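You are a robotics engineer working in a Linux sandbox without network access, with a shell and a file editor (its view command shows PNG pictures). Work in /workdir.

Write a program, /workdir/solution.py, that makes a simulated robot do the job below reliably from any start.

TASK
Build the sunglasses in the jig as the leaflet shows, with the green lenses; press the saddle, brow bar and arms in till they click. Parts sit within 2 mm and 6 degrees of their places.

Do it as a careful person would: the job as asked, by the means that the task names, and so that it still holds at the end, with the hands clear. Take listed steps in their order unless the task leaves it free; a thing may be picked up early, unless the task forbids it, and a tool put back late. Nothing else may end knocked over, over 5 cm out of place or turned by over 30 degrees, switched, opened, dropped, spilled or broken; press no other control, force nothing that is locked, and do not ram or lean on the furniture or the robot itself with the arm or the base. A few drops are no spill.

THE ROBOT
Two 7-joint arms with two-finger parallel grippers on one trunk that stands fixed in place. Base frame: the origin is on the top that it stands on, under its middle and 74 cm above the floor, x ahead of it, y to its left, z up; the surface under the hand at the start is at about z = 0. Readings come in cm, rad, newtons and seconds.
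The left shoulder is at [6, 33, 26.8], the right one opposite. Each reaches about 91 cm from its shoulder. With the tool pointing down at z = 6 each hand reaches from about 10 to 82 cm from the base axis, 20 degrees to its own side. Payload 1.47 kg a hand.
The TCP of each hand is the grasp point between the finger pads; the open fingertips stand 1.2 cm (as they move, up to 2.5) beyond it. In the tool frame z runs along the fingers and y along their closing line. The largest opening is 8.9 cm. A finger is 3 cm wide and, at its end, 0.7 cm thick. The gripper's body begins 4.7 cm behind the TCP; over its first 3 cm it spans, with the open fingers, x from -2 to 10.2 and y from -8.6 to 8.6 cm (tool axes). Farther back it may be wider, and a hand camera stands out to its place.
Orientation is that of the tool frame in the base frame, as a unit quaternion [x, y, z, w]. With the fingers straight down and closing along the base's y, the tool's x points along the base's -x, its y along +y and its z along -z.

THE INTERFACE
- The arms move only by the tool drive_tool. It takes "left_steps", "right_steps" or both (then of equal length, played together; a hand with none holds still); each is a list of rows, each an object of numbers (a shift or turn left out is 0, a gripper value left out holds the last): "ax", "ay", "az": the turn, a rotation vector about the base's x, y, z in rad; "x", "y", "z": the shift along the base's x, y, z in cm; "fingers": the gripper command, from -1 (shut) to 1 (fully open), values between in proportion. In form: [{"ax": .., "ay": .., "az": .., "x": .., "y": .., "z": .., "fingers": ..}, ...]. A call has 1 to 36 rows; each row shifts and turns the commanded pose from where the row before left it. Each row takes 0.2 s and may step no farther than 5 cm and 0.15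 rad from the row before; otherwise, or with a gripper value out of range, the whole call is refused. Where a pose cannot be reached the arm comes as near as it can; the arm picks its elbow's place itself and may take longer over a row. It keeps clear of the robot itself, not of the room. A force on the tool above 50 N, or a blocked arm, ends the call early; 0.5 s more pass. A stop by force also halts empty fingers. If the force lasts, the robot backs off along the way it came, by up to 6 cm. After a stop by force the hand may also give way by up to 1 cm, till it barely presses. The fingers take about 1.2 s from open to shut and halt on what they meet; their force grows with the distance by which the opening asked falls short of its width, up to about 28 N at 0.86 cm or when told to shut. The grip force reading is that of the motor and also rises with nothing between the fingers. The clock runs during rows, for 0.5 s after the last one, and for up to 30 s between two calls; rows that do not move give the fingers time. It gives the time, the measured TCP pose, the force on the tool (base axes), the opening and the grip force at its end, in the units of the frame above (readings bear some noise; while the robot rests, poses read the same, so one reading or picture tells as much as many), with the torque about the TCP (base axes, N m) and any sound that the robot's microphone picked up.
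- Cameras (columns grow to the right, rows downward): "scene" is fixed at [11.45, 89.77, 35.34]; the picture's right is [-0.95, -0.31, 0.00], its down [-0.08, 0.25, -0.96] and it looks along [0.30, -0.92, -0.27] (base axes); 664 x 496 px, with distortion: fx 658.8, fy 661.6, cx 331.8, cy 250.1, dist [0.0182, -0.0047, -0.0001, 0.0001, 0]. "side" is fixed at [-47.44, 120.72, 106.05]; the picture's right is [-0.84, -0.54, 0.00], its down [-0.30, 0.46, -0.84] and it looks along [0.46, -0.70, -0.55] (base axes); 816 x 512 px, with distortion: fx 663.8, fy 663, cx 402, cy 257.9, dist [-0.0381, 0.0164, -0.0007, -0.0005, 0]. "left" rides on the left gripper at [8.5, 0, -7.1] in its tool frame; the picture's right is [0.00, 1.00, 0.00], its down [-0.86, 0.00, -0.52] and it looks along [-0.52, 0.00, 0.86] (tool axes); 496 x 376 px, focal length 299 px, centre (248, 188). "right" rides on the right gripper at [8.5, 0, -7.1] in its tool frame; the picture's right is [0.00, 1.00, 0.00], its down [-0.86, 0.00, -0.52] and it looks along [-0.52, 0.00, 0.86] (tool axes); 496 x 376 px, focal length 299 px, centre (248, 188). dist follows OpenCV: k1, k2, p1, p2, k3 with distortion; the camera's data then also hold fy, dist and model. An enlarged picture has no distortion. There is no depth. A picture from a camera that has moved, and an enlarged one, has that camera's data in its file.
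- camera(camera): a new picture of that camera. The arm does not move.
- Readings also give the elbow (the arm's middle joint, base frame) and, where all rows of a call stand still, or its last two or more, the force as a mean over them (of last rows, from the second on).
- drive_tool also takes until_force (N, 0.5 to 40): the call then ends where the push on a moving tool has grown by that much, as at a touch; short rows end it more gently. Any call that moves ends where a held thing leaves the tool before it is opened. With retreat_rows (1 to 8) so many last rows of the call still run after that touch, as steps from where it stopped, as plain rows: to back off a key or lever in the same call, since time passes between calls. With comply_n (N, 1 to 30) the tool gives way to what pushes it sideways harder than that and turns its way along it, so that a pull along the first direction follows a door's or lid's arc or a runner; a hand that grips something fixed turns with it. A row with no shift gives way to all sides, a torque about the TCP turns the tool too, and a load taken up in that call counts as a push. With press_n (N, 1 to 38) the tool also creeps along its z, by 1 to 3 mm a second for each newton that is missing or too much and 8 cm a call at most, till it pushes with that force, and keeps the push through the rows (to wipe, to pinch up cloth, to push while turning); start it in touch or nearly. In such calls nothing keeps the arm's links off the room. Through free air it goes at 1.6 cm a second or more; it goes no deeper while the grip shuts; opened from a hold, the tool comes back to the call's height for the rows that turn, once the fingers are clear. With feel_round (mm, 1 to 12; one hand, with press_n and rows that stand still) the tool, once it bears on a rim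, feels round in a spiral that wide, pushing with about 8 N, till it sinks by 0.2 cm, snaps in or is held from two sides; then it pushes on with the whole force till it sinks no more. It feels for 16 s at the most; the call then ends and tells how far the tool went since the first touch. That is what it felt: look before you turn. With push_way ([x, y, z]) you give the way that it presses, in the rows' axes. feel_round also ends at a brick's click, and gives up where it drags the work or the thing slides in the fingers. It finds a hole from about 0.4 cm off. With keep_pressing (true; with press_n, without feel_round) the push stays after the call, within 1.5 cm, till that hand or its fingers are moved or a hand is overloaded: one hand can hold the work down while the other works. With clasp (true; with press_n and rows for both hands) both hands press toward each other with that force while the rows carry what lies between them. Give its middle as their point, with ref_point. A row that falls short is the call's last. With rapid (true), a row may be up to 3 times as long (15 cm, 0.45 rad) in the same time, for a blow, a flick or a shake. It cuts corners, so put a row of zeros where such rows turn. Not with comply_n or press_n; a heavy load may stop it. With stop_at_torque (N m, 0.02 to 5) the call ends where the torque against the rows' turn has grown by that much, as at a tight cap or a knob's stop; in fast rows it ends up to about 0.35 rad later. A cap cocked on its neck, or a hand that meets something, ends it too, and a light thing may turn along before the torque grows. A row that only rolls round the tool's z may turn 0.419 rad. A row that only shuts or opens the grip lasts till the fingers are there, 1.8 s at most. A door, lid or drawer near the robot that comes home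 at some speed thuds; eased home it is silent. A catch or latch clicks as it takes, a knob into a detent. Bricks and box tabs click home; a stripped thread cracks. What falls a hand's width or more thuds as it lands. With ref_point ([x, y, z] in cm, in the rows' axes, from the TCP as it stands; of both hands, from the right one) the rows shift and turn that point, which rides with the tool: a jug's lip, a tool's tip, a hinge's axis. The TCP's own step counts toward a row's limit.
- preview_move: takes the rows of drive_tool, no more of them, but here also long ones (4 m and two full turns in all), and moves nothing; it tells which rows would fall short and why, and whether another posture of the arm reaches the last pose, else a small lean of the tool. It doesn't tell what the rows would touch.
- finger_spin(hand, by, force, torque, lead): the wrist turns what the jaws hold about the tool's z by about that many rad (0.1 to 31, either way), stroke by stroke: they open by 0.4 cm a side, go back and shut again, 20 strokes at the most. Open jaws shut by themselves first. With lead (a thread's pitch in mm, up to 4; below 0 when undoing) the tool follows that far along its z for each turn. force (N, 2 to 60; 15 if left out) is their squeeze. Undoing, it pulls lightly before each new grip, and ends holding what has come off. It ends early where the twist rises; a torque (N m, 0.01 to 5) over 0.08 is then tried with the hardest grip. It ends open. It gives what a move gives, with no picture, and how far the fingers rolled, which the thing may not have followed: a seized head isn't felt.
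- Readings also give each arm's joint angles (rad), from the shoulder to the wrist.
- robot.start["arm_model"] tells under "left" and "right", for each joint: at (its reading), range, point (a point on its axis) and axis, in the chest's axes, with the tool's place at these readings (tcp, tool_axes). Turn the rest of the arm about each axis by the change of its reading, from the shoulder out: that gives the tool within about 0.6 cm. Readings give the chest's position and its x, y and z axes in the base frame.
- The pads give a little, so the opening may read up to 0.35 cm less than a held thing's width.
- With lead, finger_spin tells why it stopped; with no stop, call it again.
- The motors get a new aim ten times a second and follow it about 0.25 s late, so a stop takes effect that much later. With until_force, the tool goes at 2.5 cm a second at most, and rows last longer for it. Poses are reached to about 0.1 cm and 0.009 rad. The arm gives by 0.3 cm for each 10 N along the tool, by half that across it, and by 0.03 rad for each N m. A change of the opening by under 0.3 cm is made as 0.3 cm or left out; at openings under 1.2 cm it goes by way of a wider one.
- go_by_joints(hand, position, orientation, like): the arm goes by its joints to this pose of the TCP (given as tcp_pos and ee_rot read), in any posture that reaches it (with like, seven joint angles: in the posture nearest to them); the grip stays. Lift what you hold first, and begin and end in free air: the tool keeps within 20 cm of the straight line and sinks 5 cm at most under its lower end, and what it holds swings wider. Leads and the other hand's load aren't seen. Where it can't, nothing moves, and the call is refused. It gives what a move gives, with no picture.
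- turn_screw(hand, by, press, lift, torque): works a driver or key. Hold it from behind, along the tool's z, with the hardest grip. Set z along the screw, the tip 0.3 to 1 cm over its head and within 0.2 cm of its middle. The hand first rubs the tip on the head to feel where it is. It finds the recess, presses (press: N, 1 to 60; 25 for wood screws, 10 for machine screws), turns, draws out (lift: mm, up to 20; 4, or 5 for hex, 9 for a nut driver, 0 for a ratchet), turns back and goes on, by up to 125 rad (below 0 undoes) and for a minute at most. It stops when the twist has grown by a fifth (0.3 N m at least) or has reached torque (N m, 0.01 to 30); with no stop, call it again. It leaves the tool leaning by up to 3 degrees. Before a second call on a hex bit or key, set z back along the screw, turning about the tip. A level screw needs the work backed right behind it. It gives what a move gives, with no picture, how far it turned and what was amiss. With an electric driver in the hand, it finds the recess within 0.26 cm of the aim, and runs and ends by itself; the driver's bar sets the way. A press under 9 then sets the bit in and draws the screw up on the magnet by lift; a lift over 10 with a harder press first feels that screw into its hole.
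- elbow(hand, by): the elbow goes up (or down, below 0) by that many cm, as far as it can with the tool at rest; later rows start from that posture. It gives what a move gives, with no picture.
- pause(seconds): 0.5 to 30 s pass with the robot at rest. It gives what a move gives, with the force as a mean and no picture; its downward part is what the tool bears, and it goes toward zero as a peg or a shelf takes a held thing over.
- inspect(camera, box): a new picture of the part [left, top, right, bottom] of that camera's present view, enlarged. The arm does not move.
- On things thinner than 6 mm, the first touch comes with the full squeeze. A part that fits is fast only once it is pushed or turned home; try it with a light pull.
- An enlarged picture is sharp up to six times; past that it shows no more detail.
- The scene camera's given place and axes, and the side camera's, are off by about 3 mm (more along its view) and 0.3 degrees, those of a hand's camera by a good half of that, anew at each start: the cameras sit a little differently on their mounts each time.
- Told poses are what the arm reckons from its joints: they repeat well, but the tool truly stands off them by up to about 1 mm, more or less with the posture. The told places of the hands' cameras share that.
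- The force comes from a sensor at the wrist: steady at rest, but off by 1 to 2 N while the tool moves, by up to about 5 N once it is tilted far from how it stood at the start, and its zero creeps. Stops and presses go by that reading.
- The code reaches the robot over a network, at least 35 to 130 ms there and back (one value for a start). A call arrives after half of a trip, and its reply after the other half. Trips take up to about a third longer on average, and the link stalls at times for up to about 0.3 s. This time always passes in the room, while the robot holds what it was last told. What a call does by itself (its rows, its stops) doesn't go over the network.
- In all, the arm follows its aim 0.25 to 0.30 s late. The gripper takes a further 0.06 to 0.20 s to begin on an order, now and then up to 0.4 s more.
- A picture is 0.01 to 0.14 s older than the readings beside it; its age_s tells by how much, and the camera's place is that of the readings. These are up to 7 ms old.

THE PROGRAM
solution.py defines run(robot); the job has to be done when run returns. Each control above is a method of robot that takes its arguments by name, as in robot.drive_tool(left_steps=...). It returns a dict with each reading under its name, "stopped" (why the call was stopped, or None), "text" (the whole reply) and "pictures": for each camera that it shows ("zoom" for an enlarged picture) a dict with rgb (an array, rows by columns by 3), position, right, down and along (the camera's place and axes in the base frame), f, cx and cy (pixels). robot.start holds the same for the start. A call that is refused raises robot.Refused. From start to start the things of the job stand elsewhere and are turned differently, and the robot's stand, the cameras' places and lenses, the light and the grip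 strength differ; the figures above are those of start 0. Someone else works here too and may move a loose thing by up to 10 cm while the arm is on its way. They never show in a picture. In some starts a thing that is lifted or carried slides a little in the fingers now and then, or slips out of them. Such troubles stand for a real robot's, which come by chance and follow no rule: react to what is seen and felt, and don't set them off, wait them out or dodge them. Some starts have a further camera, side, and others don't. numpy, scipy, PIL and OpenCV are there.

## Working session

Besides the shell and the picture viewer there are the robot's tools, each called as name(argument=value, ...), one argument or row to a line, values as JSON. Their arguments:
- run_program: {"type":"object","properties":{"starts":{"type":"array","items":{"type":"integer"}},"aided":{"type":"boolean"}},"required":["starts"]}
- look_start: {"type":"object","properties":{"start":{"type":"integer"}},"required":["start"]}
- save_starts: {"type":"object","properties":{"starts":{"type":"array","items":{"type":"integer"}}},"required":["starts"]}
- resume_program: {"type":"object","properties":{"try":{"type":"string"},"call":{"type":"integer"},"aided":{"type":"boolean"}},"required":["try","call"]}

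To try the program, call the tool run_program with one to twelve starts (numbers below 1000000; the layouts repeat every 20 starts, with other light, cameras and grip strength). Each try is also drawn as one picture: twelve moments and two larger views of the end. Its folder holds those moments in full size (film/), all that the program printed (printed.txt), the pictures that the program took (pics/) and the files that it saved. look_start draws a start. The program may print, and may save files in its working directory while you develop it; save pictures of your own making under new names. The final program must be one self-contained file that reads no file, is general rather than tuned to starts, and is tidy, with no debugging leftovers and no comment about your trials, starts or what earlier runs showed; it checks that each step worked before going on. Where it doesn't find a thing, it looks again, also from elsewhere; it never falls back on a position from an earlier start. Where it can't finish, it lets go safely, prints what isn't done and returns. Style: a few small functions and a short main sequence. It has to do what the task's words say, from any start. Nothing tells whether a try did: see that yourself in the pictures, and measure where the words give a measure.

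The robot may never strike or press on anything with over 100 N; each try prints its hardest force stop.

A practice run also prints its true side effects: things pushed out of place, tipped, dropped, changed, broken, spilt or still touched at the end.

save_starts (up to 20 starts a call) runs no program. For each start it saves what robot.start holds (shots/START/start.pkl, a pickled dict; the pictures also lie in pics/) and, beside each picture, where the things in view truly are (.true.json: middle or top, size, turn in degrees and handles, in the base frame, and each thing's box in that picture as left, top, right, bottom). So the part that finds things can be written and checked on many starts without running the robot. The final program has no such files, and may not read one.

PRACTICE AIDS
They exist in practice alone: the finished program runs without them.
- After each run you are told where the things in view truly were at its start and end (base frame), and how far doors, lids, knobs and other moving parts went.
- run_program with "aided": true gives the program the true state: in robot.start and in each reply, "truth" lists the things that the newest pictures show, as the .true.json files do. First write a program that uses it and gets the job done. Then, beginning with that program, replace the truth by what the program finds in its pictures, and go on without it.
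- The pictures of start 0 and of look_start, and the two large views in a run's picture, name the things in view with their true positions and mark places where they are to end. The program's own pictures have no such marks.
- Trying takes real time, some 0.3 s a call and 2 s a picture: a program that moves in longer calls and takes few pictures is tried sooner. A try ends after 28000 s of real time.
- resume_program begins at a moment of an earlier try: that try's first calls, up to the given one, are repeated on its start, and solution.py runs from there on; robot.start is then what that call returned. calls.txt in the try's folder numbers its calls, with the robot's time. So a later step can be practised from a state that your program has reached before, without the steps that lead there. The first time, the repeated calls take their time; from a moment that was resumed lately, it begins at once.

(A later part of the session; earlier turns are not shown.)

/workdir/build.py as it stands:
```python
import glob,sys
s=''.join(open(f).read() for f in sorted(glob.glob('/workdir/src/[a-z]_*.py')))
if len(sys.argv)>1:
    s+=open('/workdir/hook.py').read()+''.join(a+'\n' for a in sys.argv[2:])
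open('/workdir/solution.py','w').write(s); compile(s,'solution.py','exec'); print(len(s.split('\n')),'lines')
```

```bash
cd /workdir && cat src/g_*.py src/h_*.py
```

```text
# ---------------------------------------------------------------- finding things in pictures

ON_TABLE = [1, 1, 0.01, 0.001, 0.001, 0.1]


def find_plate(views, face, size, xs, ys):
    """The pose of a thing that faces the robot, from how a rectangular face of it stands out from the mat."""
    side = np.linspace(-1, 1, 7)
    ring = np.r_[grid(side, (-1, 1), (0,)), grid((-1, 1), side, (0,))]
    inner, outer = (apply(face, ring * [size[0] / 2 + d, size[1] / 2 + d, 0]) for d in (-0.8, 0.8))
    poses = from_twist(grid(np.arange(*xs), np.arange(*ys), (0,), (0,), (0,), np.radians(np.arange(-132, -47, 4))))
    score = np.zeros(len(poses))
    for view in views:
        mat = cv2.GaussianBlur((view.colours["mat"] - 0.5) * ~view.covered(view.hands), (0, 0), 2)
        score += (view.lookup(mat, apply(poses, outer)) - view.lookup(mat, apply(poses, inner))).mean(1)
    if score.max() < 0.3:
        raise Trouble("the jig, a board or the leaflet was not found")
    return poses[score.argmax()]


def mat_extent(views):
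    """How far the mat is seen to reach to the right and ahead: the walls stand no nearer."""
    spots = grid(np.arange(15, 95.0), np.arange(-85, 60.0), (0,)).reshape(80, -1, 3)
    mat = np.max([view.lookup(view.colours["mat"], spots) for view in views], axis=0) > 0.6
    return spots[0, mat.sum(0) > 8, 1].min(), spots[mat.sum(1) > 8, 0, 0].max()


def disc(radius):
    return cv2.getStructuringElement(cv2.MORPH_ELLIPSE, (int(2 * radius) | 1,) * 2)


def explained(cell, view, part):
    """The pixels where a known thing may hide the part, or be taken for it."""
    others = [other for other in cell.other_parts(part) if part.shape is not LENS or other.shape is LENS]
    mask = view.covered((*view.hands, *others))
    if part.shape.colour == "black":
        mask |= view.covered([cell.jig], 6) & ~view.covered([Body(JIG_TOP, cell.jig.T)], 0) | view.covered([Body(JIG_POSTS, cell.jig.T)])
    return mask


def unexplained(cell, view, part):
    """The pixels over the table that show the part's colour, and no other known thing. On the grey jig, black is what stands out."""
    mask = (view.colours[part.shape.colour] > 0.5) & ~explained(cell, view, part)
    if part.shape.colour == "black":
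        scale, level = view.scale(cell.jig.T[:3, 3]), view.levels[..., 1]
        darker = cv2.morphologyEx(level, cv2.MORPH_BLACKHAT, disc(0.9 * scale)) > 0.25
        mask &= ~view.covered([cell.jig]) | (cv2.morphologyEx(darker.astype(np.uint8), cv2.MORPH_OPEN, disc(0.11 * scale)) > 0)
    pixels = np.argwhere(mask)
    x, y, _ = view.on_level(pixels[:, ::-1], 0).T
    off_table = (x < 12) | (x > cell.far_wall - 2) | (y < cell.right_wall + 2) | (y > cell.left_board.T[1, 3] + 22)
    on_leaflet = view.covered([cell.leaflet], int(1.5 * view.scale(cell.leaflet.T[:3, 3])))[tuple(pixels.T)]
    mask[tuple(pixels[off_table | on_leaflet].T)] = False
    return mask.astype(np.uint8)


def blobs(view, mask, shape):
    """The places of the mask's patches, those whose length suits the shape best first."""
    patches = {}
    for share in 0.3, 0.8:
        link = np.ones((int((0.5 + share * shape.radius) * view.scale(view.on_level(view.centre, 2)[0])),) * 2, np.uint8)
        count, labels = cv2.connectedComponents(cv2.dilate(mask, link))
        for label in range(1, count):
            pixels = np.argwhere(mask * labels == label)[:, ::-1]
            middle, sides, _ = cv2.minAreaRect(view.on_level(pixels, 2)[:, :2].astype(np.float32))
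            if len(pixels) > 12:
                patches[middle] = abs(np.log(max(sides) / (1.8 * shape.radius) + 1e-3))
    return [np.r_[middle, 2] for middle in sorted(patches, key=patches.get) if patches[middle] < 0.9]


def coverage(view, body, blockers):
    """The share of the body's visible bulk that shows in its colour."""
    points = apply(body.T, body.shape.points - 0.1 * (body.shape.n1 + body.shape.n2))
    visible = ~hidden(points, view.T[:3, 3], (*blockers, *view.hands)) & view.inside(view.project(points))
    return view.lookup(view.colours[body.shape.colour], points[None])[0, visible].sum() / (visible.sum() + 1)


def match_silhouettes(cell, views, part, place):
    """Poses of any orientation near the place whose outlines agree with the patches of the part's colour, best first."""
    shape, rng, patches = part.shape, np.random.default_rng(0), []
    for view in views:
        scale, near = view.scale(place), np.zeros(view.rgb.shape[:2], np.uint8)
        cv2.circle(near, view.project(place).astype(int), int((shape.radius + 2) * scale), 1, -1)
        mask = cv2.morphologyEx(unexplained(cell, view, part) * near, cv2.MORPH_OPEN, np.ones((3, 3), np.uint8))
        if mask.sum() < 0.15 * scale ** 2:
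            return []
        border = spread(np.argwhere(mask > cv2.erode(mask, None))[:, ::-1].astype(np.float32), 50)
        patches.append((view, scale, border, cv2.distanceTransform(1 - (mask | explained(cell, view, part)), cv2.DIST_L2, 3) / scale))
    model, cap = spread(shape.points, 110), 0.3 * shape.radius

    def misfit(poses):
        total = 0
        for view, scale, border, distance in patches:
            uv = view.project(apply(poses, model)).astype(np.float32)
            nearest = ((uv ** 2).sum(2, keepdims=True) - 2 * uv @ border.T).min(1) + (border ** 2).sum(1)
            total += np.minimum(sample(distance, uv), cap).mean(1) + np.minimum(np.sqrt(np.abs(nearest)) / scale, cap).mean(1)
        return total

    across = [np.eye(3) - np.outer(ray, ray) for ray in (view.rays(border.mean(0))[0] for view, _, border, _ in patches)]
    centre = np.linalg.solve(sum(across) + 0.01 * np.eye(3), sum(M @ view.T[:3, 3] for M, view in zip(across, views)) + 0.01 * place)
    middle = shift(*model.mean(0))
    poses = shift(*centre) @ from_twist(np.c_[np.zeros((3000, 3)), Rotation.random(3000, 0).as_rotvec()]) @ inv(middle)
    costs = misfit(poses)
    for step, count in zip(np.geomspace(0.25, 0.03, 12), np.geomspace(60, 12, 12).astype(int)):
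        best = poses[np.argsort(costs)[:count]]
        moves = rng.normal(0, step, (1000 // count, 1, 6)) * np.r_[[0.4 * shape.radius] * 3, 0.6 * shape.radius / (shape.sweep + 0.3)]
        moves[0] = 0
        trials = best @ middle @ from_twist(moves[:, 0])[:, None] @ inv(middle)
        table = misfit(trials.reshape(-1, 4, 4)).reshape(-1, count)
        poses, costs = trials[table.argmin(0), np.arange(count)], table.min(0)
    distinct = []
    for T in poses[np.argsort(costs)]:
        if all(np.abs(apply(T, model) - apply(other, model)).max() > 0.1 * shape.radius for other in distinct):
            distinct.append(T)
    return distinct[:4]


def best_fit(views, shape, guesses, blockers, give, combine):
    """The score and the pose of the best fit to the pictures that one of the guesses leads to."""
    found, reaches = [(0.0, None)], np.geomspace(0.06 + 0.03 * shape.radius, 0.025, 4)
    for T in guesses:
        body = Body(shape, T, give)
        score = support(fit(views, [body], blockers, reaches, [view.slop for view in views]), body, combine)
        score *= ramp(max(coverage(view, body, blockers) for view in views), 0.1, 0.6)
        found.append((score - 0.02 * np.linalg.norm(to_twist(inv(T) @ body.T) / give), body.T))
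    return max(found, key=lambda entry: entry[0])


def slip_in_fingers(views, part, tool):
    """The part's pose after the shift and turn between the pads that best puts its colour within its outline."""
    pad, radius = tool @ shift(z=2), part.shape.radius
    steps, swings = np.arange(-1.2, 1.21, 0.12), np.arange(-0.5, 0.5, 0.12 / radius)
    twists = grid(steps, (0,), steps, (0,), swings - swings[np.abs(swings).argmin()], (0,))
    poses = pad @ from_twist(twists) @ inv(pad) @ part.T
    score = -0.05 * np.linalg.norm(twists * [1, 0, 1, 0, 2, 0], axis=1)
    for view in views:
        eye = view.T[:3, 3]
        points, probes, _, out, contour = part.shape.outline(apply(inv(part.T), eye))
        use = np.flatnonzero(contour & ~hidden(apply(part.T, probes), eye, (part, *view.hands)))
        use = use[::len(use) // 90 + 1]
        if len(use) > 10:
            image = cv2.GaussianBlur(view.colours[part.shape.colour], (0, 0), 0.05 * view.scale(part.T[:3, 3]))
            for side in SIDES:
                score -= side * view.lookup(image, apply(poses, points[use] + 0.1 * side * out[use])).mean(1)
    return poses[score.argmax()]


# ---------------------------------------------------------------- the parts and the ways to hold them

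POKE_WIDTH = 1.3
Grasp = collections.namedtuple("Grasp", "T width cost")
Kind = collections.namedtuple("Kind", "shape two_faced span hover entry presses grasps")


def pinch(axis, width, point, tilt, slide=0.0):
    """The tool pose on a part for fingers that close along its axis, with the tips at the point, slid along their width."""
    lean = {"x": turn("x", -tilt) @ turn("z", 90), "y": turn("y", tilt), "z": turn("z", tilt) @ turn("x", -90)}[axis]
    return shift(*point) @ lean @ shift(slide) @ DOWN @ shift(z=-finger_reach(width))


def poke(x, z, lean=0):
    """The tool pose for pressing on a part's top with one fingertip, or its corner, at a slant that keeps it from folding in."""
    return shift(x, 0, z) @ turn("x", 12) @ pinch("y", POKE_WIDTH, (0, -POKE_WIDTH / 2 - 0.15, 0), lean, -1.5 * np.sign(lean))


def grasps(axis, width, *rows):
    """Each row holds a cost, then what pinch takes; the camera may be on either side."""
    return [Grasp(pinch(axis, width, *row) @ turn("z", flip), width, cost) for cost, *row in rows for flip in (0, 180)]


FRONT_KIND = Kind(
    FRONT, True, 7.0, (0, 0, 1.0), 0.15, [],
    grasps("y", 0.69, (0, (0, 0, 2), 0), (0.6, (0, 0, 2.75), 0), *[row for s in SIDES for row in (
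        (0.3, (s * 0.9, 0, 2), 0), (0.4, (0, 0, 2.2), s * 25), (1.5, (s * 4.5, 0, 1), 0))])
    + grasps("x", 2.35, *[row for s in SIDES for row in (
        (2, (0, -s * 0.25, 3.2), s * 55, s * 1.35), (2, (0, 0, 2.9), s * 40, s * 0.9), (2, (0, 0, 2.9), s * 25, s * 0.9),
        (2, (0, -s * 0.27, 4), s * 90))])
    + grasps("z", 1.1, *[(2, (s * 7.95, y, 3.25), tilt) for s in SIDES for y, tilt in ((-0.27, 0), (0.6, 180))]))
LENS_KIND = Kind(
    LENS, True, 0, (0, 0, 3.7), 0.15, [],
    grasps("y", 0.22, (0, (0, 0, 2.2), 0), (0.5, (0, 0, 2.9), 0), *[(0.6, (0, 0, 2.5), s * 20) for s in SIDES])
    + grasps("x", 4.96, *[row for s in SIDES for row in (
        (0, (0, -s * 0.5, 2.4), s * 90), (0.2, (0, -s * 0.5, 3.7), s * 90), (0.2, (0, -s * 0.5, 1.6), s * 90),
        (1.5, (0, -s * 0.14, 2.7), s * 60, s * 1.35), (1.5, (0, -s * 0.14, 2.7), s * 120, -s * 1.35))]))
SADDLE_KIND = Kind(
    SADDLE, False, 0, (0, 0.7, 1.0), 0.33, [poke(0, 0.26, s * 35) for s in SIDES],
    grasps("x", 1.02, (0, (0, 0.59, 0.15), 55), (0.3, (0, 0.5, 0.1), 45, 0.7), (0.5, (0, 0.5, -0.05), 30, 1.35), (0.8, (0, 0.45, -0.3), 10, 1.6),
           (0.6, (0, 0.56, 0.15), 64), (1, (0, 0.3, 0.15), 85))
    + grasps("x", 2.58, *[row for s in SIDES for row in (
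        (1, (0, 0.65 - s * 0.19, -2.6), s * 90), (1, (0, 0.65 - s * 0.19, -1.95), s * 60, s * 1.35))])
    + grasps("y", 0.52, *[(1, (s * x, 0.65, z), s * tilt, s * slide) for s in SIDES for x, z, tilt, slide in (
        (0.6, -1.5, 100, 1.5), (0.7, -1.5, 125, 1.2), (0.8, -1.35, 150, 0.6), (0.6, -1.6, 75, 1.5))]))
BROW_KIND = Kind(
    BROW, False, 6.8, (0, 0, 1.3), 0.4, [poke(0, 1.0), poke(6, 1.15), poke(-6, 1.15)],
    grasps("y", 0.7, (0, (0, 0, 0.12), 0), *[row for s in SIDES for row in (
        (0.6, (s * 1.8, 0, 0.12), 0), (0.5, (s * 4, 0, 1.05), s * 145, -s * 1.35), (0.3, (s * 4.2, 0, 1.05), 180))])
    + grasps("z", 1.16, *[(0, (s * 4.4, -t * 0.28, 0.58), 90 - t * 90) for s in SIDES for t in SIDES]))
TEMPLE_KIND = Kind(
    TEMPLE, False, 0, (0, 0, 1.4), 0.38, [poke(1.2, 0.96)],
    grasps("y", 0.44, (0, (1.2, 0, 0.15), 0), (0.2, (0.3, 0, 0.12), -33, 1.35), (0.9, (1.2, 0, 0.6), 0), (0.2, (3.1, 0, 0.3), 30),
           (0.5, (2.9, 0, 0.35), 45), (2.5, (3.9, 0, 0), 0), (0.5, (6, 0, 0.8), 180))
    + grasps("z", 0.68, *[(0, (x, -t * 0.17, 0.58), 90 - t * 90) for x in (5.5, 7) for t in SIDES]))


class Part:
    """A part of the sunglasses. Its base is what it rests on or is held by, or None while its place is unknown."""

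    def __init__(self, name, kind, seat, host):
        self.name, self.kind, self.shape, self.seat, self.host = name, kind, kind.shape, seat, host
        self.base, self.relative, self.clicked, self.done, self.misses = None, np.eye(4), False, False, []

    @property
    def T(self):
        return self.base.T @ self.relative if self.base else self.relative

    @property
    def goal(self):
        return self.host.T @ self.seat

    @property
    def hull(self):
        return apply(self.T, self.shape.hull)

    @property
    def held(self):
        return isinstance(self.base, Hand)

    @property
    def leeway(self):
        """How far (cm, rad) the part may be off, in its own axes. Between the pads it can only slide and swing."""
        across = np.abs(self.relative[1, :3])
        return np.r_[0.3 - 0.2 * across, 0.008 + 0.07 * across] if self.held else np.array([0.3] * 3 + [0.05] * 3)

    def misplacement(self, lift=(0, 0, 0)):
        """How far the part stands beside and above its seat (cm), or a place lifted from it, and how far it is turned (degrees)."""
        error, ends = inv(self.goal @ shift(*lift)) @ self.T, grid((-self.kind.span, self.kind.span), (0,), (0,))
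        moved = apply(error, ends) - ends
        return np.abs(moved[:, :2]).max(), moved[:, 2].max(), np.degrees(np.linalg.norm(to_twist(error)[3:]))

    def sits(self, height):
        beside, over, turned = self.misplacement()
        return beside < 0.2 and -0.25 < over < height and turned < (6 if self.kind.presses else 3)

    def rest_on(self, base, T):
        self.base, self.relative = base, inv(base.T) @ T if base else T


def by_the_rim(part, grasp):
    """Whether only the fingertips have a hold, on a lens's thin edge."""
    return part.shape is LENS and grasp.width > 1


def flat_on_a_plate(part):
    """Whether it is a lens that lies on its face on the jig or a board, where the fingertips would skid off its edge."""
    return part.shape is LENS and abs(part.T[2, 1]) > 0.995 and 1 < part.T[2, 3] < 1.9


def tilt_of(tool):
    return np.degrees(np.arccos(np.clip(-tool[2, 2], -1, 1)))


def clearance(tool, width, bodies, limit=0.5):
    """The least distance between the hand at this opening and the bodies, up to the limit."""
    hand = hand_shape(round(width, 1))
    for body in bodies:
        T = inv(tool) @ body.T
        limit = body.shape.gap(apply(inv(T), hand.points), hand.gap(apply(T, body.shape.points), limit))
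    return limit


def headroom(tool, width):
    return apply(tool, hand_shape(round(width, 1)).points)[:, 2].min()


def seat_poses(part, hold):
    """The tool poses for a first look, for a close one, and at the seat."""
    hover = part.goal @ shift(*part.kind.hover) @ inv(hold)
    return shift(z=5.5) @ hover, hover, part.goal @ inv(hold)


def seating_cost(hand, part, hold, width):
    """How awkward it is to seat the part when it is held like this, or None where that cannot be done."""
    poses = seat_poses(part, hold)
    if tilt_of(poses[2]) > 66:
        return None
    obstacles = hand.cell.obstacles(part)
    gap = min(clearance(shift(z=part.kind.entry - 0.05) @ poses[2], w, obstacles) for w in (width, width + 1))
    choice = gap > 0 and choose_posture(hand, poses, hand_balls(width + 1))
    return choice[0] + 3 * max(0.15 - gap, 0) if choice else None


def partners(hand, part, hold, width):
    """The grasps by which the other hand could take the part over and seat it, with their costs."""
    giver = [Body(hand_shape(round(w, 1)), inv(hold)) for w in (width, width + 0.8)]
    for grasp in part.kind.grasps:
        if tilt_of(part.goal @ grasp.T) < 66:
            gap = min(clearance(grasp.T @ shift(z=-back), grasp.width + 1.3, giver) for back in (0, 2))
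            cost = seating_cost(hand.other, part, inv(grasp.T), grasp.width) if gap > 0.15 else None
            if cost is not None:
                opposed = max(0.0, -grasp.T[:3, 2] @ hold[2, :3] - 0.3)
                yield grasp.cost + cost + 4 * (0.5 - gap) + 2 * opposed, grasp


def onward_cost(hand, part, grasp):
    """How awkward it is to get the part into its seat after this grasp, by way of the other hand if need be."""
    cost = seating_cost(hand, part, inv(grasp.T), grasp.width)
    if cost is None:
        cost = 4 + min([cost for cost, _ in partners(hand, part, inv(grasp.T), grasp.width)], default=20)
    return cost


def makeshift_grasps(part):
    """Grasps from above on any two opposite spots of the part, to get it out of a tight place."""
    for angles in grid(np.arange(0, 180, 15), (-20, 0, 20), (-40, -20, 0, 20, 40)):
        axes = inv(part.T) @ shift(*apply(part.T, part.shape.middle)) @ turn("ZXY", angles) @ DOWN
        points = apply(inv(axes), part.shape.points)
        x, y, z = points.T
        for slide, depth in grid(np.linspace(x.min() - 0.9, x.max() + 0.9, 9), (0.2, 0.4, 0.7, 1.2)):
            tip = z[np.abs(x - slide) < 1.2].min() + depth
            outside = np.hypot(np.maximum(np.abs(x - slide) - 1.2, 0), np.maximum(z - tip + 0.4, 0)) - 0.3
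            held, met = outside < -0.08, y[outside < 0.15]
            width = np.ptp(met)
            near, far = (points[held & (s * y > (s * y[held]).max() - 0.06), ::2] for s in SIDES)
            skew = np.linalg.norm(near[:, None] - far, axis=2).min() / (0.1 + 0.3 * width)
            wedge = (width - np.ptp(y[held])) / 0.25
            if max(skew, wedge) < 1 and 0.2 < width < 6:
                T = axes @ shift(slide, met.min() + width / 2, tip - finger_reach(width))
                for flip in 0, 180:
                    yield Grasp(T @ turn("z", flip), width, skew + wedge + 0.3 / depth + abs(slide) / 5)


def plan_pick(cell, part):
    """The hand, the grasp and the opening by which to pick the part up."""
    obstacles = cell.obstacles(part)

    def judge(hand, grasp, opening, onward):
        tool = part.T @ grasp.T
        ready, balls, gap = tool @ shift(z=-2), hand_balls(opening), 0.3
        if headroom(tool, grasp.width) < -0.1:
            return None
        for T, width in (tool, grasp.width), (tool, opening), (ready, opening), (shift(z=2) @ ready, opening):
            gap = clearance(shift(z=0.25) @ T, width, obstacles, gap)
            if gap < (0.1 if onward else 0.03):
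                return None
        if clearance(tool, grasp.width, obstacles) < -0.08 or clearance(tool, opening, [part]) < 0.1:
            return None
        choice = choose_posture(hand, [above(ready, balls), ready, tool], balls)
        return choice and (choice[0] + (onward(hand, part, grasp) if onward else 0) - 6 * (gap - 0.3), (hand, grasp, opening))

    def options(grasps, onward):
        for grasp in grasps:
            tool = part.T @ grasp.T
            misses = sum(np.linalg.norm(tool[:3, 3] - missed) < 0.6 for missed in part.misses)
            if tilt_of(tool) < 52 and misses < 2:
                for hand, play in itertools.product(cell.hands, (0.7,) if by_the_rim(part, grasp) else (1.4, 0.7)):
                    cost = grasp.cost + tilt_of(tool) / 60 + misses + 1.4 - play - hand.sign * tool[1, 3] / 40
                    yield cost, hand, grasp, grasp.width + play, onward

    best = cheapest(options(part.kind.grasps, onward_cost), judge) or cheapest(options(makeshift_grasps(part), None), judge)
    if best is None:
        raise Trouble(f"there is no room to grip the {part.name}")
    return best[1]


def plan_push(cell, part):
    """The hand and the two tool poses between which a fingertip slides a flat lens over the edge of its plate, or None."""
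    obstacles, balls, middle = cell.obstacles(part), hand_balls(0), apply(part.T, LENS.middle)
    core = middle + 0.7 * (apply(part.T, LENS.points[::4]) - middle)

    def plate_gap(points):
        return np.min([body.shape.prisms[0].distance(apply(inv(body.T), points)) for body in obstacles[:3]], axis=0)

    def judge(hand, start, way):
        for share in np.linspace(0, 1, 2 + int(np.linalg.norm(way))):
            moved = shift(*share * way) @ shift(z=0.25)
            swept = min(body.shape.gap(apply(inv(body.T) @ moved, core), 1) for body in obstacles)
            if min(swept, clearance(moved @ start, 0, obstacles)) < 0.05:
                return None
        choice = choose_posture(hand, [above(start, balls), start, shift(*way) @ start], balls)
        return choice and (choice[0], (hand, start, shift(*way) @ start))

    options, steps = [], np.arange(0, 40, 0.2)
    for heading in range(0, 360, 15):
        axes = shift(*middle) @ turn("z", heading)
        gaps = plate_gap(apply(axes, grid(steps, (0,), (-0.7,))))
        edge, behind = np.argmax(gaps > 0), apply(inv(axes), part.hull)[:, 0].min() - 0.35
        for hand, flip in itertools.product(cell.hands, (90, -90)):
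            start = axes @ shift(behind - 0.65, 0, finger_reach(0) - 0.11) @ turn("z", flip) @ DOWN
            options.append((steps[edge] / 4 + 4 - gaps[edge + 20], hand, start, axes[:3, 0] * (steps[edge] - 1.3 - behind)))
    best = cheapest(options, judge)


def plan_put_down(cell, part):
    """The tool pose at which the part in the fingers touches a free spot of the table."""
    hand, obstacles, balls = part.base, cell.obstacles(part), present_balls(part.base)
    load = apply(part.relative, spread(part.shape.points, 25))

    def lowered(T):
        return shift(z=-min(apply(T, load)[:, 2].min(), headroom(T, hand.width))) @ T

    def judge(T):
        choice = clearance(T, hand.width + 1, obstacles) > 0.3 and choose_posture(hand, [above(T, balls), T], balls)
        return choice and (choice[0], T)

    leans = [lowered(turn("xy", angles) @ DOWN) for angles in grid(*[range(-30, 31, 15)] * 2)]
    level = min(leans, key=lambda T: apply(T, load)[:, 2].mean() + tilt_of(T) / 80)
    options = []
    for x, y, yaw in grid(range(16, 52, 2), range(-36, 44, 2), range(0, 360, 90)):
        T = shift(x, y) @ turn("z", yaw) @ level
        outline = apply(T, load)
        room = min(body.shape.gap(apply(inv(body.T), outline), 5) for body in (*obstacles[:3], cell.leaflet))
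        if room > 0.5 and outline[:, 0].min() > 14:
            tried = sum(np.linalg.norm(T[:3, 3] - missed) < 8 for missed in part.misses)
            options.append((np.hypot(x - 28, y) / 20 + 5 - room + 1.5 * tried, T))
    best = cheapest(options, judge)
    if best is None:
        raise Trouble(f"there is no room to lay the {part.name} down")
    return best[1]


def plan_hand_over(giver, part):
    """The taker's grasp, and for the giver and the taker each a pose and a posture in which they meet."""
    taker, first = giver.other, inv(part.relative)

    def judge(grasp, meeting):
        held, ready = meeting @ first, meeting @ grasp.T @ shift(z=-9)
        give = choose_posture(giver, [held, held @ shift(z=-7)], present_balls(giver))
        take = give and choose_posture(taker, [ready, meeting @ grasp.T], hand_balls(grasp.width + 1.3),
                                       arm_balls(giver, give[1], present_balls(giver)))
        return take and (give[0] + take[0], (grasp, held, give[1], ready, take[1]))

    options = []
    for cost, grasp in sorted(partners(giver, part, part.relative, giver.width), key=lambda entry: entry[0])[:4]:
        across = unit(giver.sign * (grasp.T[:3, 2] - first[:3, 2]))
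        ahead = unit(np.cross(across, -grasp.T[:3, 2] - first[:3, 2] + 1e-3))
        upright = np.eye(4)
        upright[:3, :3] = ahead, across, np.cross(ahead, across)
        for x, z, *angles in grid((27, 35), (16, 22), (-25, 0, 25), (-40, 0, 40), (-35, 0, 35)):
            meeting = shift(x, 0, z) @ turn("xyz", angles) @ upright @ shift(*-grasp.T[:3, 3])
            options.append((cost + np.abs(angles).sum() / 70 + z / 20, grasp, meeting))
    best = cheapest(options, judge)
```

```bash
cd /workdir && cat src/i_*.py src/j_*.py
```

```text
# ---------------------------------------------------------------- what the robot knows of its workplace

class Cell:
    """The robot and the things round it."""

    def __init__(self, robot):
        self.robot, self.now, self.clicks = robot, robot.start, 0
        self.hands = [Hand(self, "left"), Hand(self, "right")]
        self.right_wall, self.far_wall, self.leaflet, self.spares = -49, 64, None, []
        self.table, self.jig = Body(None, np.eye(4)), Body(JIG, np.eye(4))
        self.left_board, self.right_board = Body(LEFT_BOARD, np.eye(4)), Body(RIGHT_BOARD, np.eye(4))
        self.front = Part("frame front", FRONT_KIND, shift(0, -6, 1.82), self.jig)
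        self.lenses = [Part("green lens", LENS_KIND, turn("z", angle) @ shift(3.425, 0, 0.39), self.front) for angle in (0, 180)]
        self.saddle = Part("nose saddle", SADDLE_KIND, shift(z=3.41), self.front)
        self.brow = Part("brow bar", BROW_KIND, shift(z=3.8), self.front)
        self.temples = [Part("temple arm", TEMPLE_KIND, shift(6.85 * s, 0.875, 3.79) @ turn("z", 90), self.front) for s in SIDES]
        self.parts = [self.front, *self.lenses, self.saddle, self.brow, *self.temples]

    def ask(self, name, **arguments):
        reply = getattr(self.robot, name)(**arguments)
        self.clicks += bool(re.search("heard:.*(snap|click)", reply["text"]))
        return reply

    def act(self, name, **arguments):
        self.now = self.ask(name, **arguments)
        return self.now["stopped"]

    def grippers(self):
        return [Body(hand_shape(round(hand.width, 1), False), hand.T) for hand in self.hands]

    def other_parts(self, part):
        return [other for other in self.parts + self.spares if other is not part and other.base]

    def obstacles(self, part):
        return [self.jig, self.left_board, self.right_board, *self.other_parts(part)]

    def hand_near(self, place):
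        """The hand on that side, with the other one out of its way."""
        hand = self.hands[int(place[1] < self.jig.T[1, 3])]
        park(hand.other)
        rise(hand)
        return hand


def map_table(cell, views):
    jig = find_plate(views, shift(z=1.3), (20, 17), (18, 48), (-16, 22))
    x, y = jig[:2, 3]
    left, right = (find_plate(views, shift(z=1.2), (25, 25), (x - 16, x + 17), ys) for ys in ((y + 18, y + 46), (y - 46, y - 18)))
    fitted = [Body(JIG, jig, ON_TABLE), Body(LEFT_BOARD, left, ON_TABLE), Body(RIGHT_BOARD, right, ON_TABLE)]
    fit(views, fitted, reaches=(0.6, 0.3, 0.15, 0.08))
    cell.jig.T, cell.left_board.T, cell.right_board.T = (body.T for body in fitted)
    leaflet = find_plate(views, shift(0, 9.65, 13.25) @ turn("x", 53.9), (42, 32.8), (x + 8, x + 28), (y - 14, y + 15))
    cell.leaflet = Body(LEAFLET, leaflet @ turn("z", 90))
    cell.right_wall, cell.far_wall = mat_extent(views)


def survey(cell):
    """Find the jig, the boards, the leaflet and the walls, from over the middle of the table too if need be."""
    park_both(cell)
    views = [hand.picture() for hand in cell.hands]
    for hand, view in zip(cell.hands, views):
        hand.cast = view.cast = view.find_cast()
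    try:
        map_table(cell, views)
    except Trouble:
        for hand in cell.hands:
            travel(hand, lookout(hand, 9 * hand.sign)[0])
            views.append(hand.picture())
            park(hand)
        map_table(cell, views)


def calibrate(cell):
    """Find how the hands' cameras sit on their mounts, from pictures of the jig from three sides."""
    views, points = [], apply(cell.jig.T, JIG.hull)
    for hand in cell.hands:
        for heading in 0, -90 * hand.sign, 180:
            go_and_face(hand, points, [heading], 58, 27)
            views.append(hand.zoom(points, 1))
        park(hand)
    fit(views, [Body(JIG, cell.jig.T, ON_TABLE)], (), (0.3, 0.15, 0.08, 0.04, 0.03), [hand.mount for hand in cell.hands])


def stock_take(cell):
    """Note the parts that are kept in holders, and tell the green lenses from the others."""
    cell.brow.rest_on(cell.left_board, cell.left_board.T @ shift(0, 0.5, 2.6))
    for temple, x in zip(cell.temples, (8.2, 2)):
        temple.rest_on(cell.right_board, cell.right_board.T @ shift(x, -6.48, 3.6) @ turn("z", 90))
    racked = [Body(LENS, cell.right_board.T @ shift(-8.17, y, 1.5)) for y in (-8.85, -3.05, 2.75, 8.55)]
    points = np.concatenate([apply(lens.T, LENS.hull) for lens in racked])
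    hand = cell.hand_near(points[0])
    go_and_face(hand, points, facing(cell.right_board.T), 45, 30)
    view = hand.zoom(points, 1)
    racked.sort(key=lambda lens: -coverage(view, lens, [cell.right_board, *racked]))
    cell.spares = [Part("spare lens", LENS_KIND, None, None) for _ in racked[2:]]
    for part, lens in zip(cell.lenses + cell.spares, racked):
        part.rest_on(cell.right_board, lens.T)


def facing(T):
    """The two headings along the pose's y axis."""
    heading = np.degrees(np.arctan2(T[1, 1], T[0, 1]))
    return [heading, heading + 180]


def is_borne(cell, part, T):
    """Whether the part could be there: above the table, and touching it, a thing or a hand."""
    points = apply(T, part.shape.points)
    gaps = [body.shape.gap(apply(inv(body.T), points), 1) for body in (*cell.obstacles(part), *cell.grippers())]
    return points[:, 2].min() > -0.4 and min(points[:, 2].min(), *gaps) < 0.5


def recognise(cell, part, views, place, guesses, either_way):
    """The part's pose in the pictures, from one of the guesses or in any orientation near the place; None if it is not there."""
    obstacles, loose = cell.obstacles(part), [0.5] * 3 + [0.2] * 3

    def both_ways(poses):
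        return [T @ turn("z", angle) for T in poses for angle in (0, 180)]

    score, T = best_fit(views, part.shape, both_ways(guesses) if either_way else guesses, obstacles, part.leeway, np.mean)
    if score < 0.5:
        guesses = guesses + both_ways(match_silhouettes(cell, views, part, place))
        free_score, free_T = best_fit(views, part.shape, guesses, obstacles, loose, min)
        if free_score > max(score + 0.05, 0.47) and is_borne(cell, part, free_T):
            return free_T
    return T if score > 0.35 else None


def close_views(cell, part, points, headings):
    """Pictures of the points from two sides."""
    hand, obstacles = cell.hand_near(points.mean(0)), cell.obstacles(part)
    heading = go_and_face(hand, points, headings, 50, 21, obstacles)
    first = hand.zoom(points, 1.5)
    go_and_face(hand, points, [heading - 70, heading + 70], 50, 21, obstacles)
    return [first, hand.zoom(points, 1.5)]


def look_closely(cell, part, points, guesses):
    """Tells whether the part was found at the points."""
    views = close_views(cell, part, points, facing(guesses[0]) if guesses else [0])
    for board in cell.left_board, cell.right_board:
        if board.shape.gap(apply(inv(board.T), points), 3) < 3:
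            body = Body(board.shape, board.T, np.multiply(ON_TABLE, 0.1))
            fit(views, [body], cell.other_parts(None), (0.15, 0.08, 0.04))
            board.T = body.T
    T = recognise(cell, part, views, (points.min(0) + points.max(0)) / 2, guesses, part.kind.two_faced)
    if T is not None:
        part.rest_on(part.base or cell.table, T)
    return T is not None


def likely_places(cell, part):
    """Places that show the part's colour, in pictures from more and more sides, beginning where it was last."""
    last, tried = apply(part.T, part.shape.middle) * [1, 1, 0], []
    areas = sorted((body.T[:3, 3] for body in (cell.left_board, cell.jig, cell.right_board)), key=lambda area: np.linalg.norm(area - last))
    for headings in (0, 90), (270, 180):
        for area, heading in itertools.product((last, *areas), headings):
            with contextlib.suppress(Trouble):
                hand = cell.hand_near(area - [0, np.sin(np.radians(heading)), 0])
                go_and_face(hand, area + grid(SIDES, SIDES, (0,)) * 10, [heading], 68, 34)
                view = hand.picture()
                places = blobs(view, unexplained(cell, view, part), part.shape)
                fresh = [place for place in places if all(np.linalg.norm(place - other) > 2.5 for other in tried)][:2]
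                tried += fresh
                yield from fresh
        tried.clear()


def locate(cell, part):
    """Find the part where it was left, or else search the table for it."""
    if part.base is None and np.linalg.norm(part.misplacement()[:2]) < 5:
        part.rest_on(part.host, part.goal)
    with contextlib.suppress(Trouble):
        if part.base and look_closely(cell, part, part.hull, [part.T]):
            return
    part.rest_on(None, part.T)
    for place in likely_places(cell, part):
        with contextlib.suppress(Trouble):
            if look_closely(cell, part, place + grid(SIDES, SIDES, (-0.2, 0.2)) * 0.8 * part.shape.radius, []):
                return
    raise Trouble(f"the {part.name} was not found")


def track(cell, part, first=False, views=None):
    """Find the part in the fingers or at its seat; returns the pictures."""
    views = views or [hand.zoom(part.hull, 4 if first else 2) for hand in cell.hands]
    guesses = [part.T, slip_in_fingers(views, part, part.base.T)] if part.held else [part.T]
    T = recognise(cell, part, views, apply(part.T, part.shape.middle), guesses, first and part.kind.two_faced)
    if T is None:
        raise Trouble(f"the {part.name} is not seen where it should be")
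    part.rest_on(part.base, T)
    return views


def measure(cell, part, first=False, views=None):
    """Find the part together with what it goes into."""
    views = track(cell, part, first, views)
    body, built = Body(part.shape, part.T, part.leeway / 2), [other for other in cell.parts if other.done and other is not cell.front]
    hosts = {host: Body(host.shape, host.T, [0.07] * 3 + [0.005] * 3) for host in (cell.jig, part.host)}
    sightings = fit(views, [body, *hosts.values()], built, (0.12, 0.06, 0.04, 0.025), [view.slop for view in views])
    if support(sightings, hosts[part.host], max) < 0.35:
        raise Trouble(f"the seat of the {part.name} is not seen where it should be")
    cell.jig.T = hosts[cell.jig].T
    if part is not cell.front:
        cell.front.rest_on(cell.jig, hosts[cell.front].T)
    part.rest_on(part.base, body.T)


# ---------------------------------------------------------------- the steps

def close_on(hand, part, grasp):
    """Shut the fingers and check that they have the part."""
    hand.grip(grasp.width - 0.3 if by_the_rim(part, grasp) else 0)
    if hand.empty or not -0.4 < hand.width - grasp.width < 0.3:
        hand.grip(grasp.width + 1.4)
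        hand.move(hand.aim @ shift(z=-2), 1)
        part.misses.append((part.T @ grasp.T)[:3, 3])
        raise Trouble(f"the fingers missed the {part.name}")
    offset = inv(hand.T) @ part.T @ grasp.T
    part.rest_on(hand, hand.T @ shift(offset[0, 3], 0, offset[2, 3]) @ inv(grasp.T))


def let_go(hand, part, base, back=2):
    part.rest_on(base, part.T)
    hand.grip(hand.width + 0.9)
    hand.move(hand.aim @ shift(z=-back), 1)


def pick(cell, part):
    hand, grasp, opening = plan_pick(cell, part)
    tool = part.T @ grasp.T
    ready = tool @ shift(z=-2)
    park(hand.other)
    hand.grip(opening)
    travel(hand, above(ready, hand_balls(opening)), ready, tool)
    blocked = hand.move(ready, 1.5, until_force=6)
    if blocked or coverage(hand.zoom(part.hull, 1), part, cell.obstacles(part)) < 0.3:
        raise Trouble(f"the {part.name} is no longer where it was seen")
    if by_the_rim(part, grasp):
        hand.tread(tool, 11)
    elif hand.move(tool, 0.3, until_force=4) and np.linalg.norm(hand.T[:3, 3] - tool[:3, 3]) > 0.35:
        part.misses.append(tool[:3, 3])
        raise Trouble(f"the fingers met something on their way to the {part.name}")
    close_on(hand, part, grasp)
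    hand.move(shift(z=1.5) @ hand.aim, 0.3)
    rise(hand)


def push_over_edge(cell, part):
    """Slide a lens that lies flat on the jig or a board till it leans over the edge, where it can be gripped."""
    if plan := plan_push(cell, part):
        hand, start, end = plan
        park(hand.other)
        hand.grip(0)
        travel(hand, above(start, hand_balls(0)), start, end)
        hand.move(shift(z=0.4) @ start, 1, until_force=6)
        hand.move(shift(z=-0.3) @ start, 0.1, until_force=2)
        hand.move(end @ inv(start) @ hand.aim, 0.5, until_force=8)
        part.rest_on(None, end @ inv(start) @ part.T)
        rise(hand)
        locate(cell, part)


def put_down(cell, part):
    """Lay the part flat on a spot of the table that has room round it."""
    hand, T = part.base, plan_put_down(cell, part)
    park(hand.other)
    travel(hand, above(T, present_balls(hand)), T)
    hand.move(shift(z=-0.3) @ T, 0.5, until_force=3)
    part.misses.append(T[:3, 3])
    let_go(hand, part, cell.table)
    rise(hand)


def hand_over(cell, part):
    """Pass the part to the other hand, in a grasp that suits its seat."""
    giver, taker = part.base, part.base.other
    plan = plan_hand_over(giver, part)
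    if plan is None:
        put_down(cell, part)
        raise Trouble(f"the {part.name} could not be gripped in a way that suits its seat")
    grasp, held, giver_posture, ready, taker_posture = plan
    park(taker)
    travel(giver, held, q=giver_posture)
    taker.grip(grasp.width + 1.3)
    travel(taker, ready, q=taker_posture)
    track(cell, part, first=True)
    if clearance(part.T @ grasp.T, taker.width, [cell.grippers()[giver.sign < 0]]) < 0.05:
        raise Trouble(f"the {part.name} has shifted in the fingers")
    taker.move(part.T @ grasp.T @ shift(z=-3), 1.5)
    track(cell, part)
    taker.move(part.T @ grasp.T, 0.3, until_force=4)
    close_on(taker, part, grasp)
    giver.grip(giver.width + 0.8)
    giver.move(giver.aim @ shift(z=-7), 1)
    park(giver)


def carry(cell, part):
    """Bring the part over its seat in a grasp that suits it, with the other hand's camera watching."""
    for _ in range(4):
        hand = part.base
        if seating_cost(hand, part, part.relative, hand.width) is None:
            hand_over(cell, part)
            continue
        park(hand.other)
        travel(hand, *seat_poses(part, part.relative))
        low = apply(part.goal @ shift(*part.kind.hover), part.shape.hull)
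        lowered = Body(hand_shape(round(hand.width, 1)), seat_poses(part, part.relative)[1])
        go_and_face(hand.other, low, facing(hand.T), 25, 23, [lowered, *cell.obstacles(part)], sink=6)
        measure(cell, part, first=True)
        if part.misplacement()[2] < 25 and seating_cost(hand, part, part.relative, hand.width) is not None:
            return
    raise Trouble(f"the {part.name} could not be brought to its seat")


def line_up(cell, part):
    """Hold the part just over its seat, as the pictures show it."""
    hand = part.base
    hand.move(shift(z=1) @ seat_poses(part, part.relative)[1], 1.5)
    for _ in range(3):
        hover = seat_poses(part, part.relative)[1]
        hand.move(hover, 0.5, until_force=4)
        measure(cell, part)
        if (np.array(part.misplacement(part.kind.hover)) < [0.2, 0.3, 2.5]).all():
            break
    over = shift(z=part.kind.hover[2]) @ seat_poses(part, part.relative)[2]
    hand.move(over, 0.5)
    hand.settle(over, apply(over @ part.relative, grid((-part.kind.span, part.kind.span), (0,), (0,))))


def insert(cell, part):
    """Lower the part into its seat, feeling for the way in where it meets a rim, and let go of it."""
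    hand, depth = part.base, part.kind.hover[2] + 0.15
    for attempt in range(4):
        line_up(cell, part)
        clicks, idle = cell.clicks, hand.force
        hand.move(shift(z=-depth) @ hand.aim, 0.3, until_force=3)
        if part.misplacement()[1] > part.kind.entry:
            hand.push(5, part.misplacement()[1], idle)
        if attempt and part.misplacement()[1] > part.kind.entry:
            hand.feel_for_hole(idle)
        part.clicked = cell.clicks > clicks
        if not part.clicked:
            measure(cell, part)
        if part.clicked or part.sits(part.kind.entry):
            let_go(hand, part, part.host)
            return rise(hand)
        hand.move(shift(z=depth - part.misplacement()[1]) @ hand.aim, 0.5)
    raise Trouble(f"the {part.name} does not go into its seat")


def press(cell, part, spot):
    """Press on a spot of the part, harder and harder till it clicks."""
    balls, clicks = hand_balls(POKE_WIDTH), cell.clicks

    def judge(hand, T):
        choice = choose_posture(hand, [above(T, balls), T], balls)
        return choice and (choice[0], (hand, T))

    best = cheapest([(0, hand, part.goal @ spot @ turn("z", flip)) for hand in cell.hands for flip in (0, 180)], judge)
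    if best:
        hand, T = best[1]
        park(hand.other)
        hand.grip(POKE_WIDTH)
        travel(hand, above(T, balls), T)
        hand.move(shift(z=part.kind.entry + 0.3) @ T, 1)
        hand.settle(shift(z=part.kind.entry + 0.3) @ T, T[:3, 3])
        hand.push(40, part.kind.entry + 0.9, hand.force)
        part.clicked |= cell.clicks > clicks
        rise(hand)


def press_home(cell, part):
    """Press the part down till it has clicked and is seen to lie flush."""
    for spot in part.kind.presses:
        if not part.clicked or part.misplacement()[1] > 0.12:
            press(cell, part, spot)
        measure(cell, part, views=close_views(cell, part, part.hull, facing(part.T)))
        if part.clicked and part.sits(0.12):
            return
        if not part.clicked and not part.sits(part.kind.entry):
            break
    if not part.clicked and not part.sits(0.05):
        raise Trouble(f"the {part.name} did not click")


def fit_part(cell, part):
    if not part.held and not part.clicked:
        locate(cell, part)
        if flat_on_a_plate(part):
            push_over_edge(cell, part)
        if not part.sits(part.kind.entry):
            pick(cell, part)
    if part.held:
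        carry(cell, part)
        insert(cell, part)
        if not part.kind.presses:
            measure(cell, part)
    if part.kind.presses:
        press_home(cell, part)
    elif not part.sits(part.kind.entry):
        raise Trouble(f"the {part.name} does not sit in its place")


def clear_away(cell):
    for hand in cell.hands:
        if hand.part:
            put_down(cell, hand.part)
    park_both(cell)


def persist(cell, step, *arguments, tries=10):
    """Do the step; after trouble get the hands clear, look at the table anew and try again."""
    for attempt in range(tries):
        try:
            if attempt:
                survey(cell)
            return step(cell, *arguments)
        except (Trouble, cell.robot.Refused) as trouble:
            print("Trouble:", trouble)
    raise Trouble("too many tries")


def run(robot):
    cell = Cell(robot)
    try:
        for step in survey, calibrate, survey, stock_take:
            persist(cell, step, tries=3)
        for part in cell.front, cell.saddle:
            part.rest_on(None, cell.left_board.T)
            persist(cell, locate, part, tries=2)
        for part in cell.parts:
            persist(cell, fit_part, part)
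            part.rest_on(part.host, part.T if part is cell.front else part.goal)
            part.done = True
    except Trouble:
        print("Not done:", ", ".join(part.name for part in cell.parts if not part.done))
    with contextlib.suppress(Trouble):
        persist(cell, clear_away, tries=3)
```

```bash
cd /workdir && cp -r src src_ok4 && python build.py dev "TRIES=10" && cat lg.sh pr.sh
```

```text
1977 lines
#!/bin/bash
# lg.sh run pattern-from nth count : terse log
f=$(ls -d runs/$1* | head -1)/log.txt; n=$(grep -n "$2" $f | sed -n "${3:-1}p" | cut -d: -f1)
W=${W:-170} ./pr.sh $1 $n | grep -vE "survey|jig \[[0-9]+\.[0-9]+ .* L |observer|settle|=====|plan_hand_over" | sed -e 's/^ *[0-9]*\/ *[0-9]* //' -e 's/array//g' -e 's/stopped in row/row/' -e 's/ (\(left\|right\) hand)//' -e "s/{'until_force': \([0-9]*\)}/uf\1/" -e 's/!!!!! TROUBLE/!!/' | head -${4:-40}
#!/bin/bash
# pr.sh run [from] [to] : condensed log
f=$(ls -d runs/$1* | head -1)/log.txt
sed -n "${2:-1},${3:-9999}p" $f | sed -e 's/; cp now lies on the row.s line, as far along as the tool got//' -e 's/drive_tool //' -e 's/  */ /g' -e 's/\[ /[/g' -e 's/np.float64//g' | grep -vE "^ ?[0-9/ ]+ #[0-9]+ (let_go|close_on|plan_pick|carry|insert|locate) " | cut -c1-${W:-230}
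```

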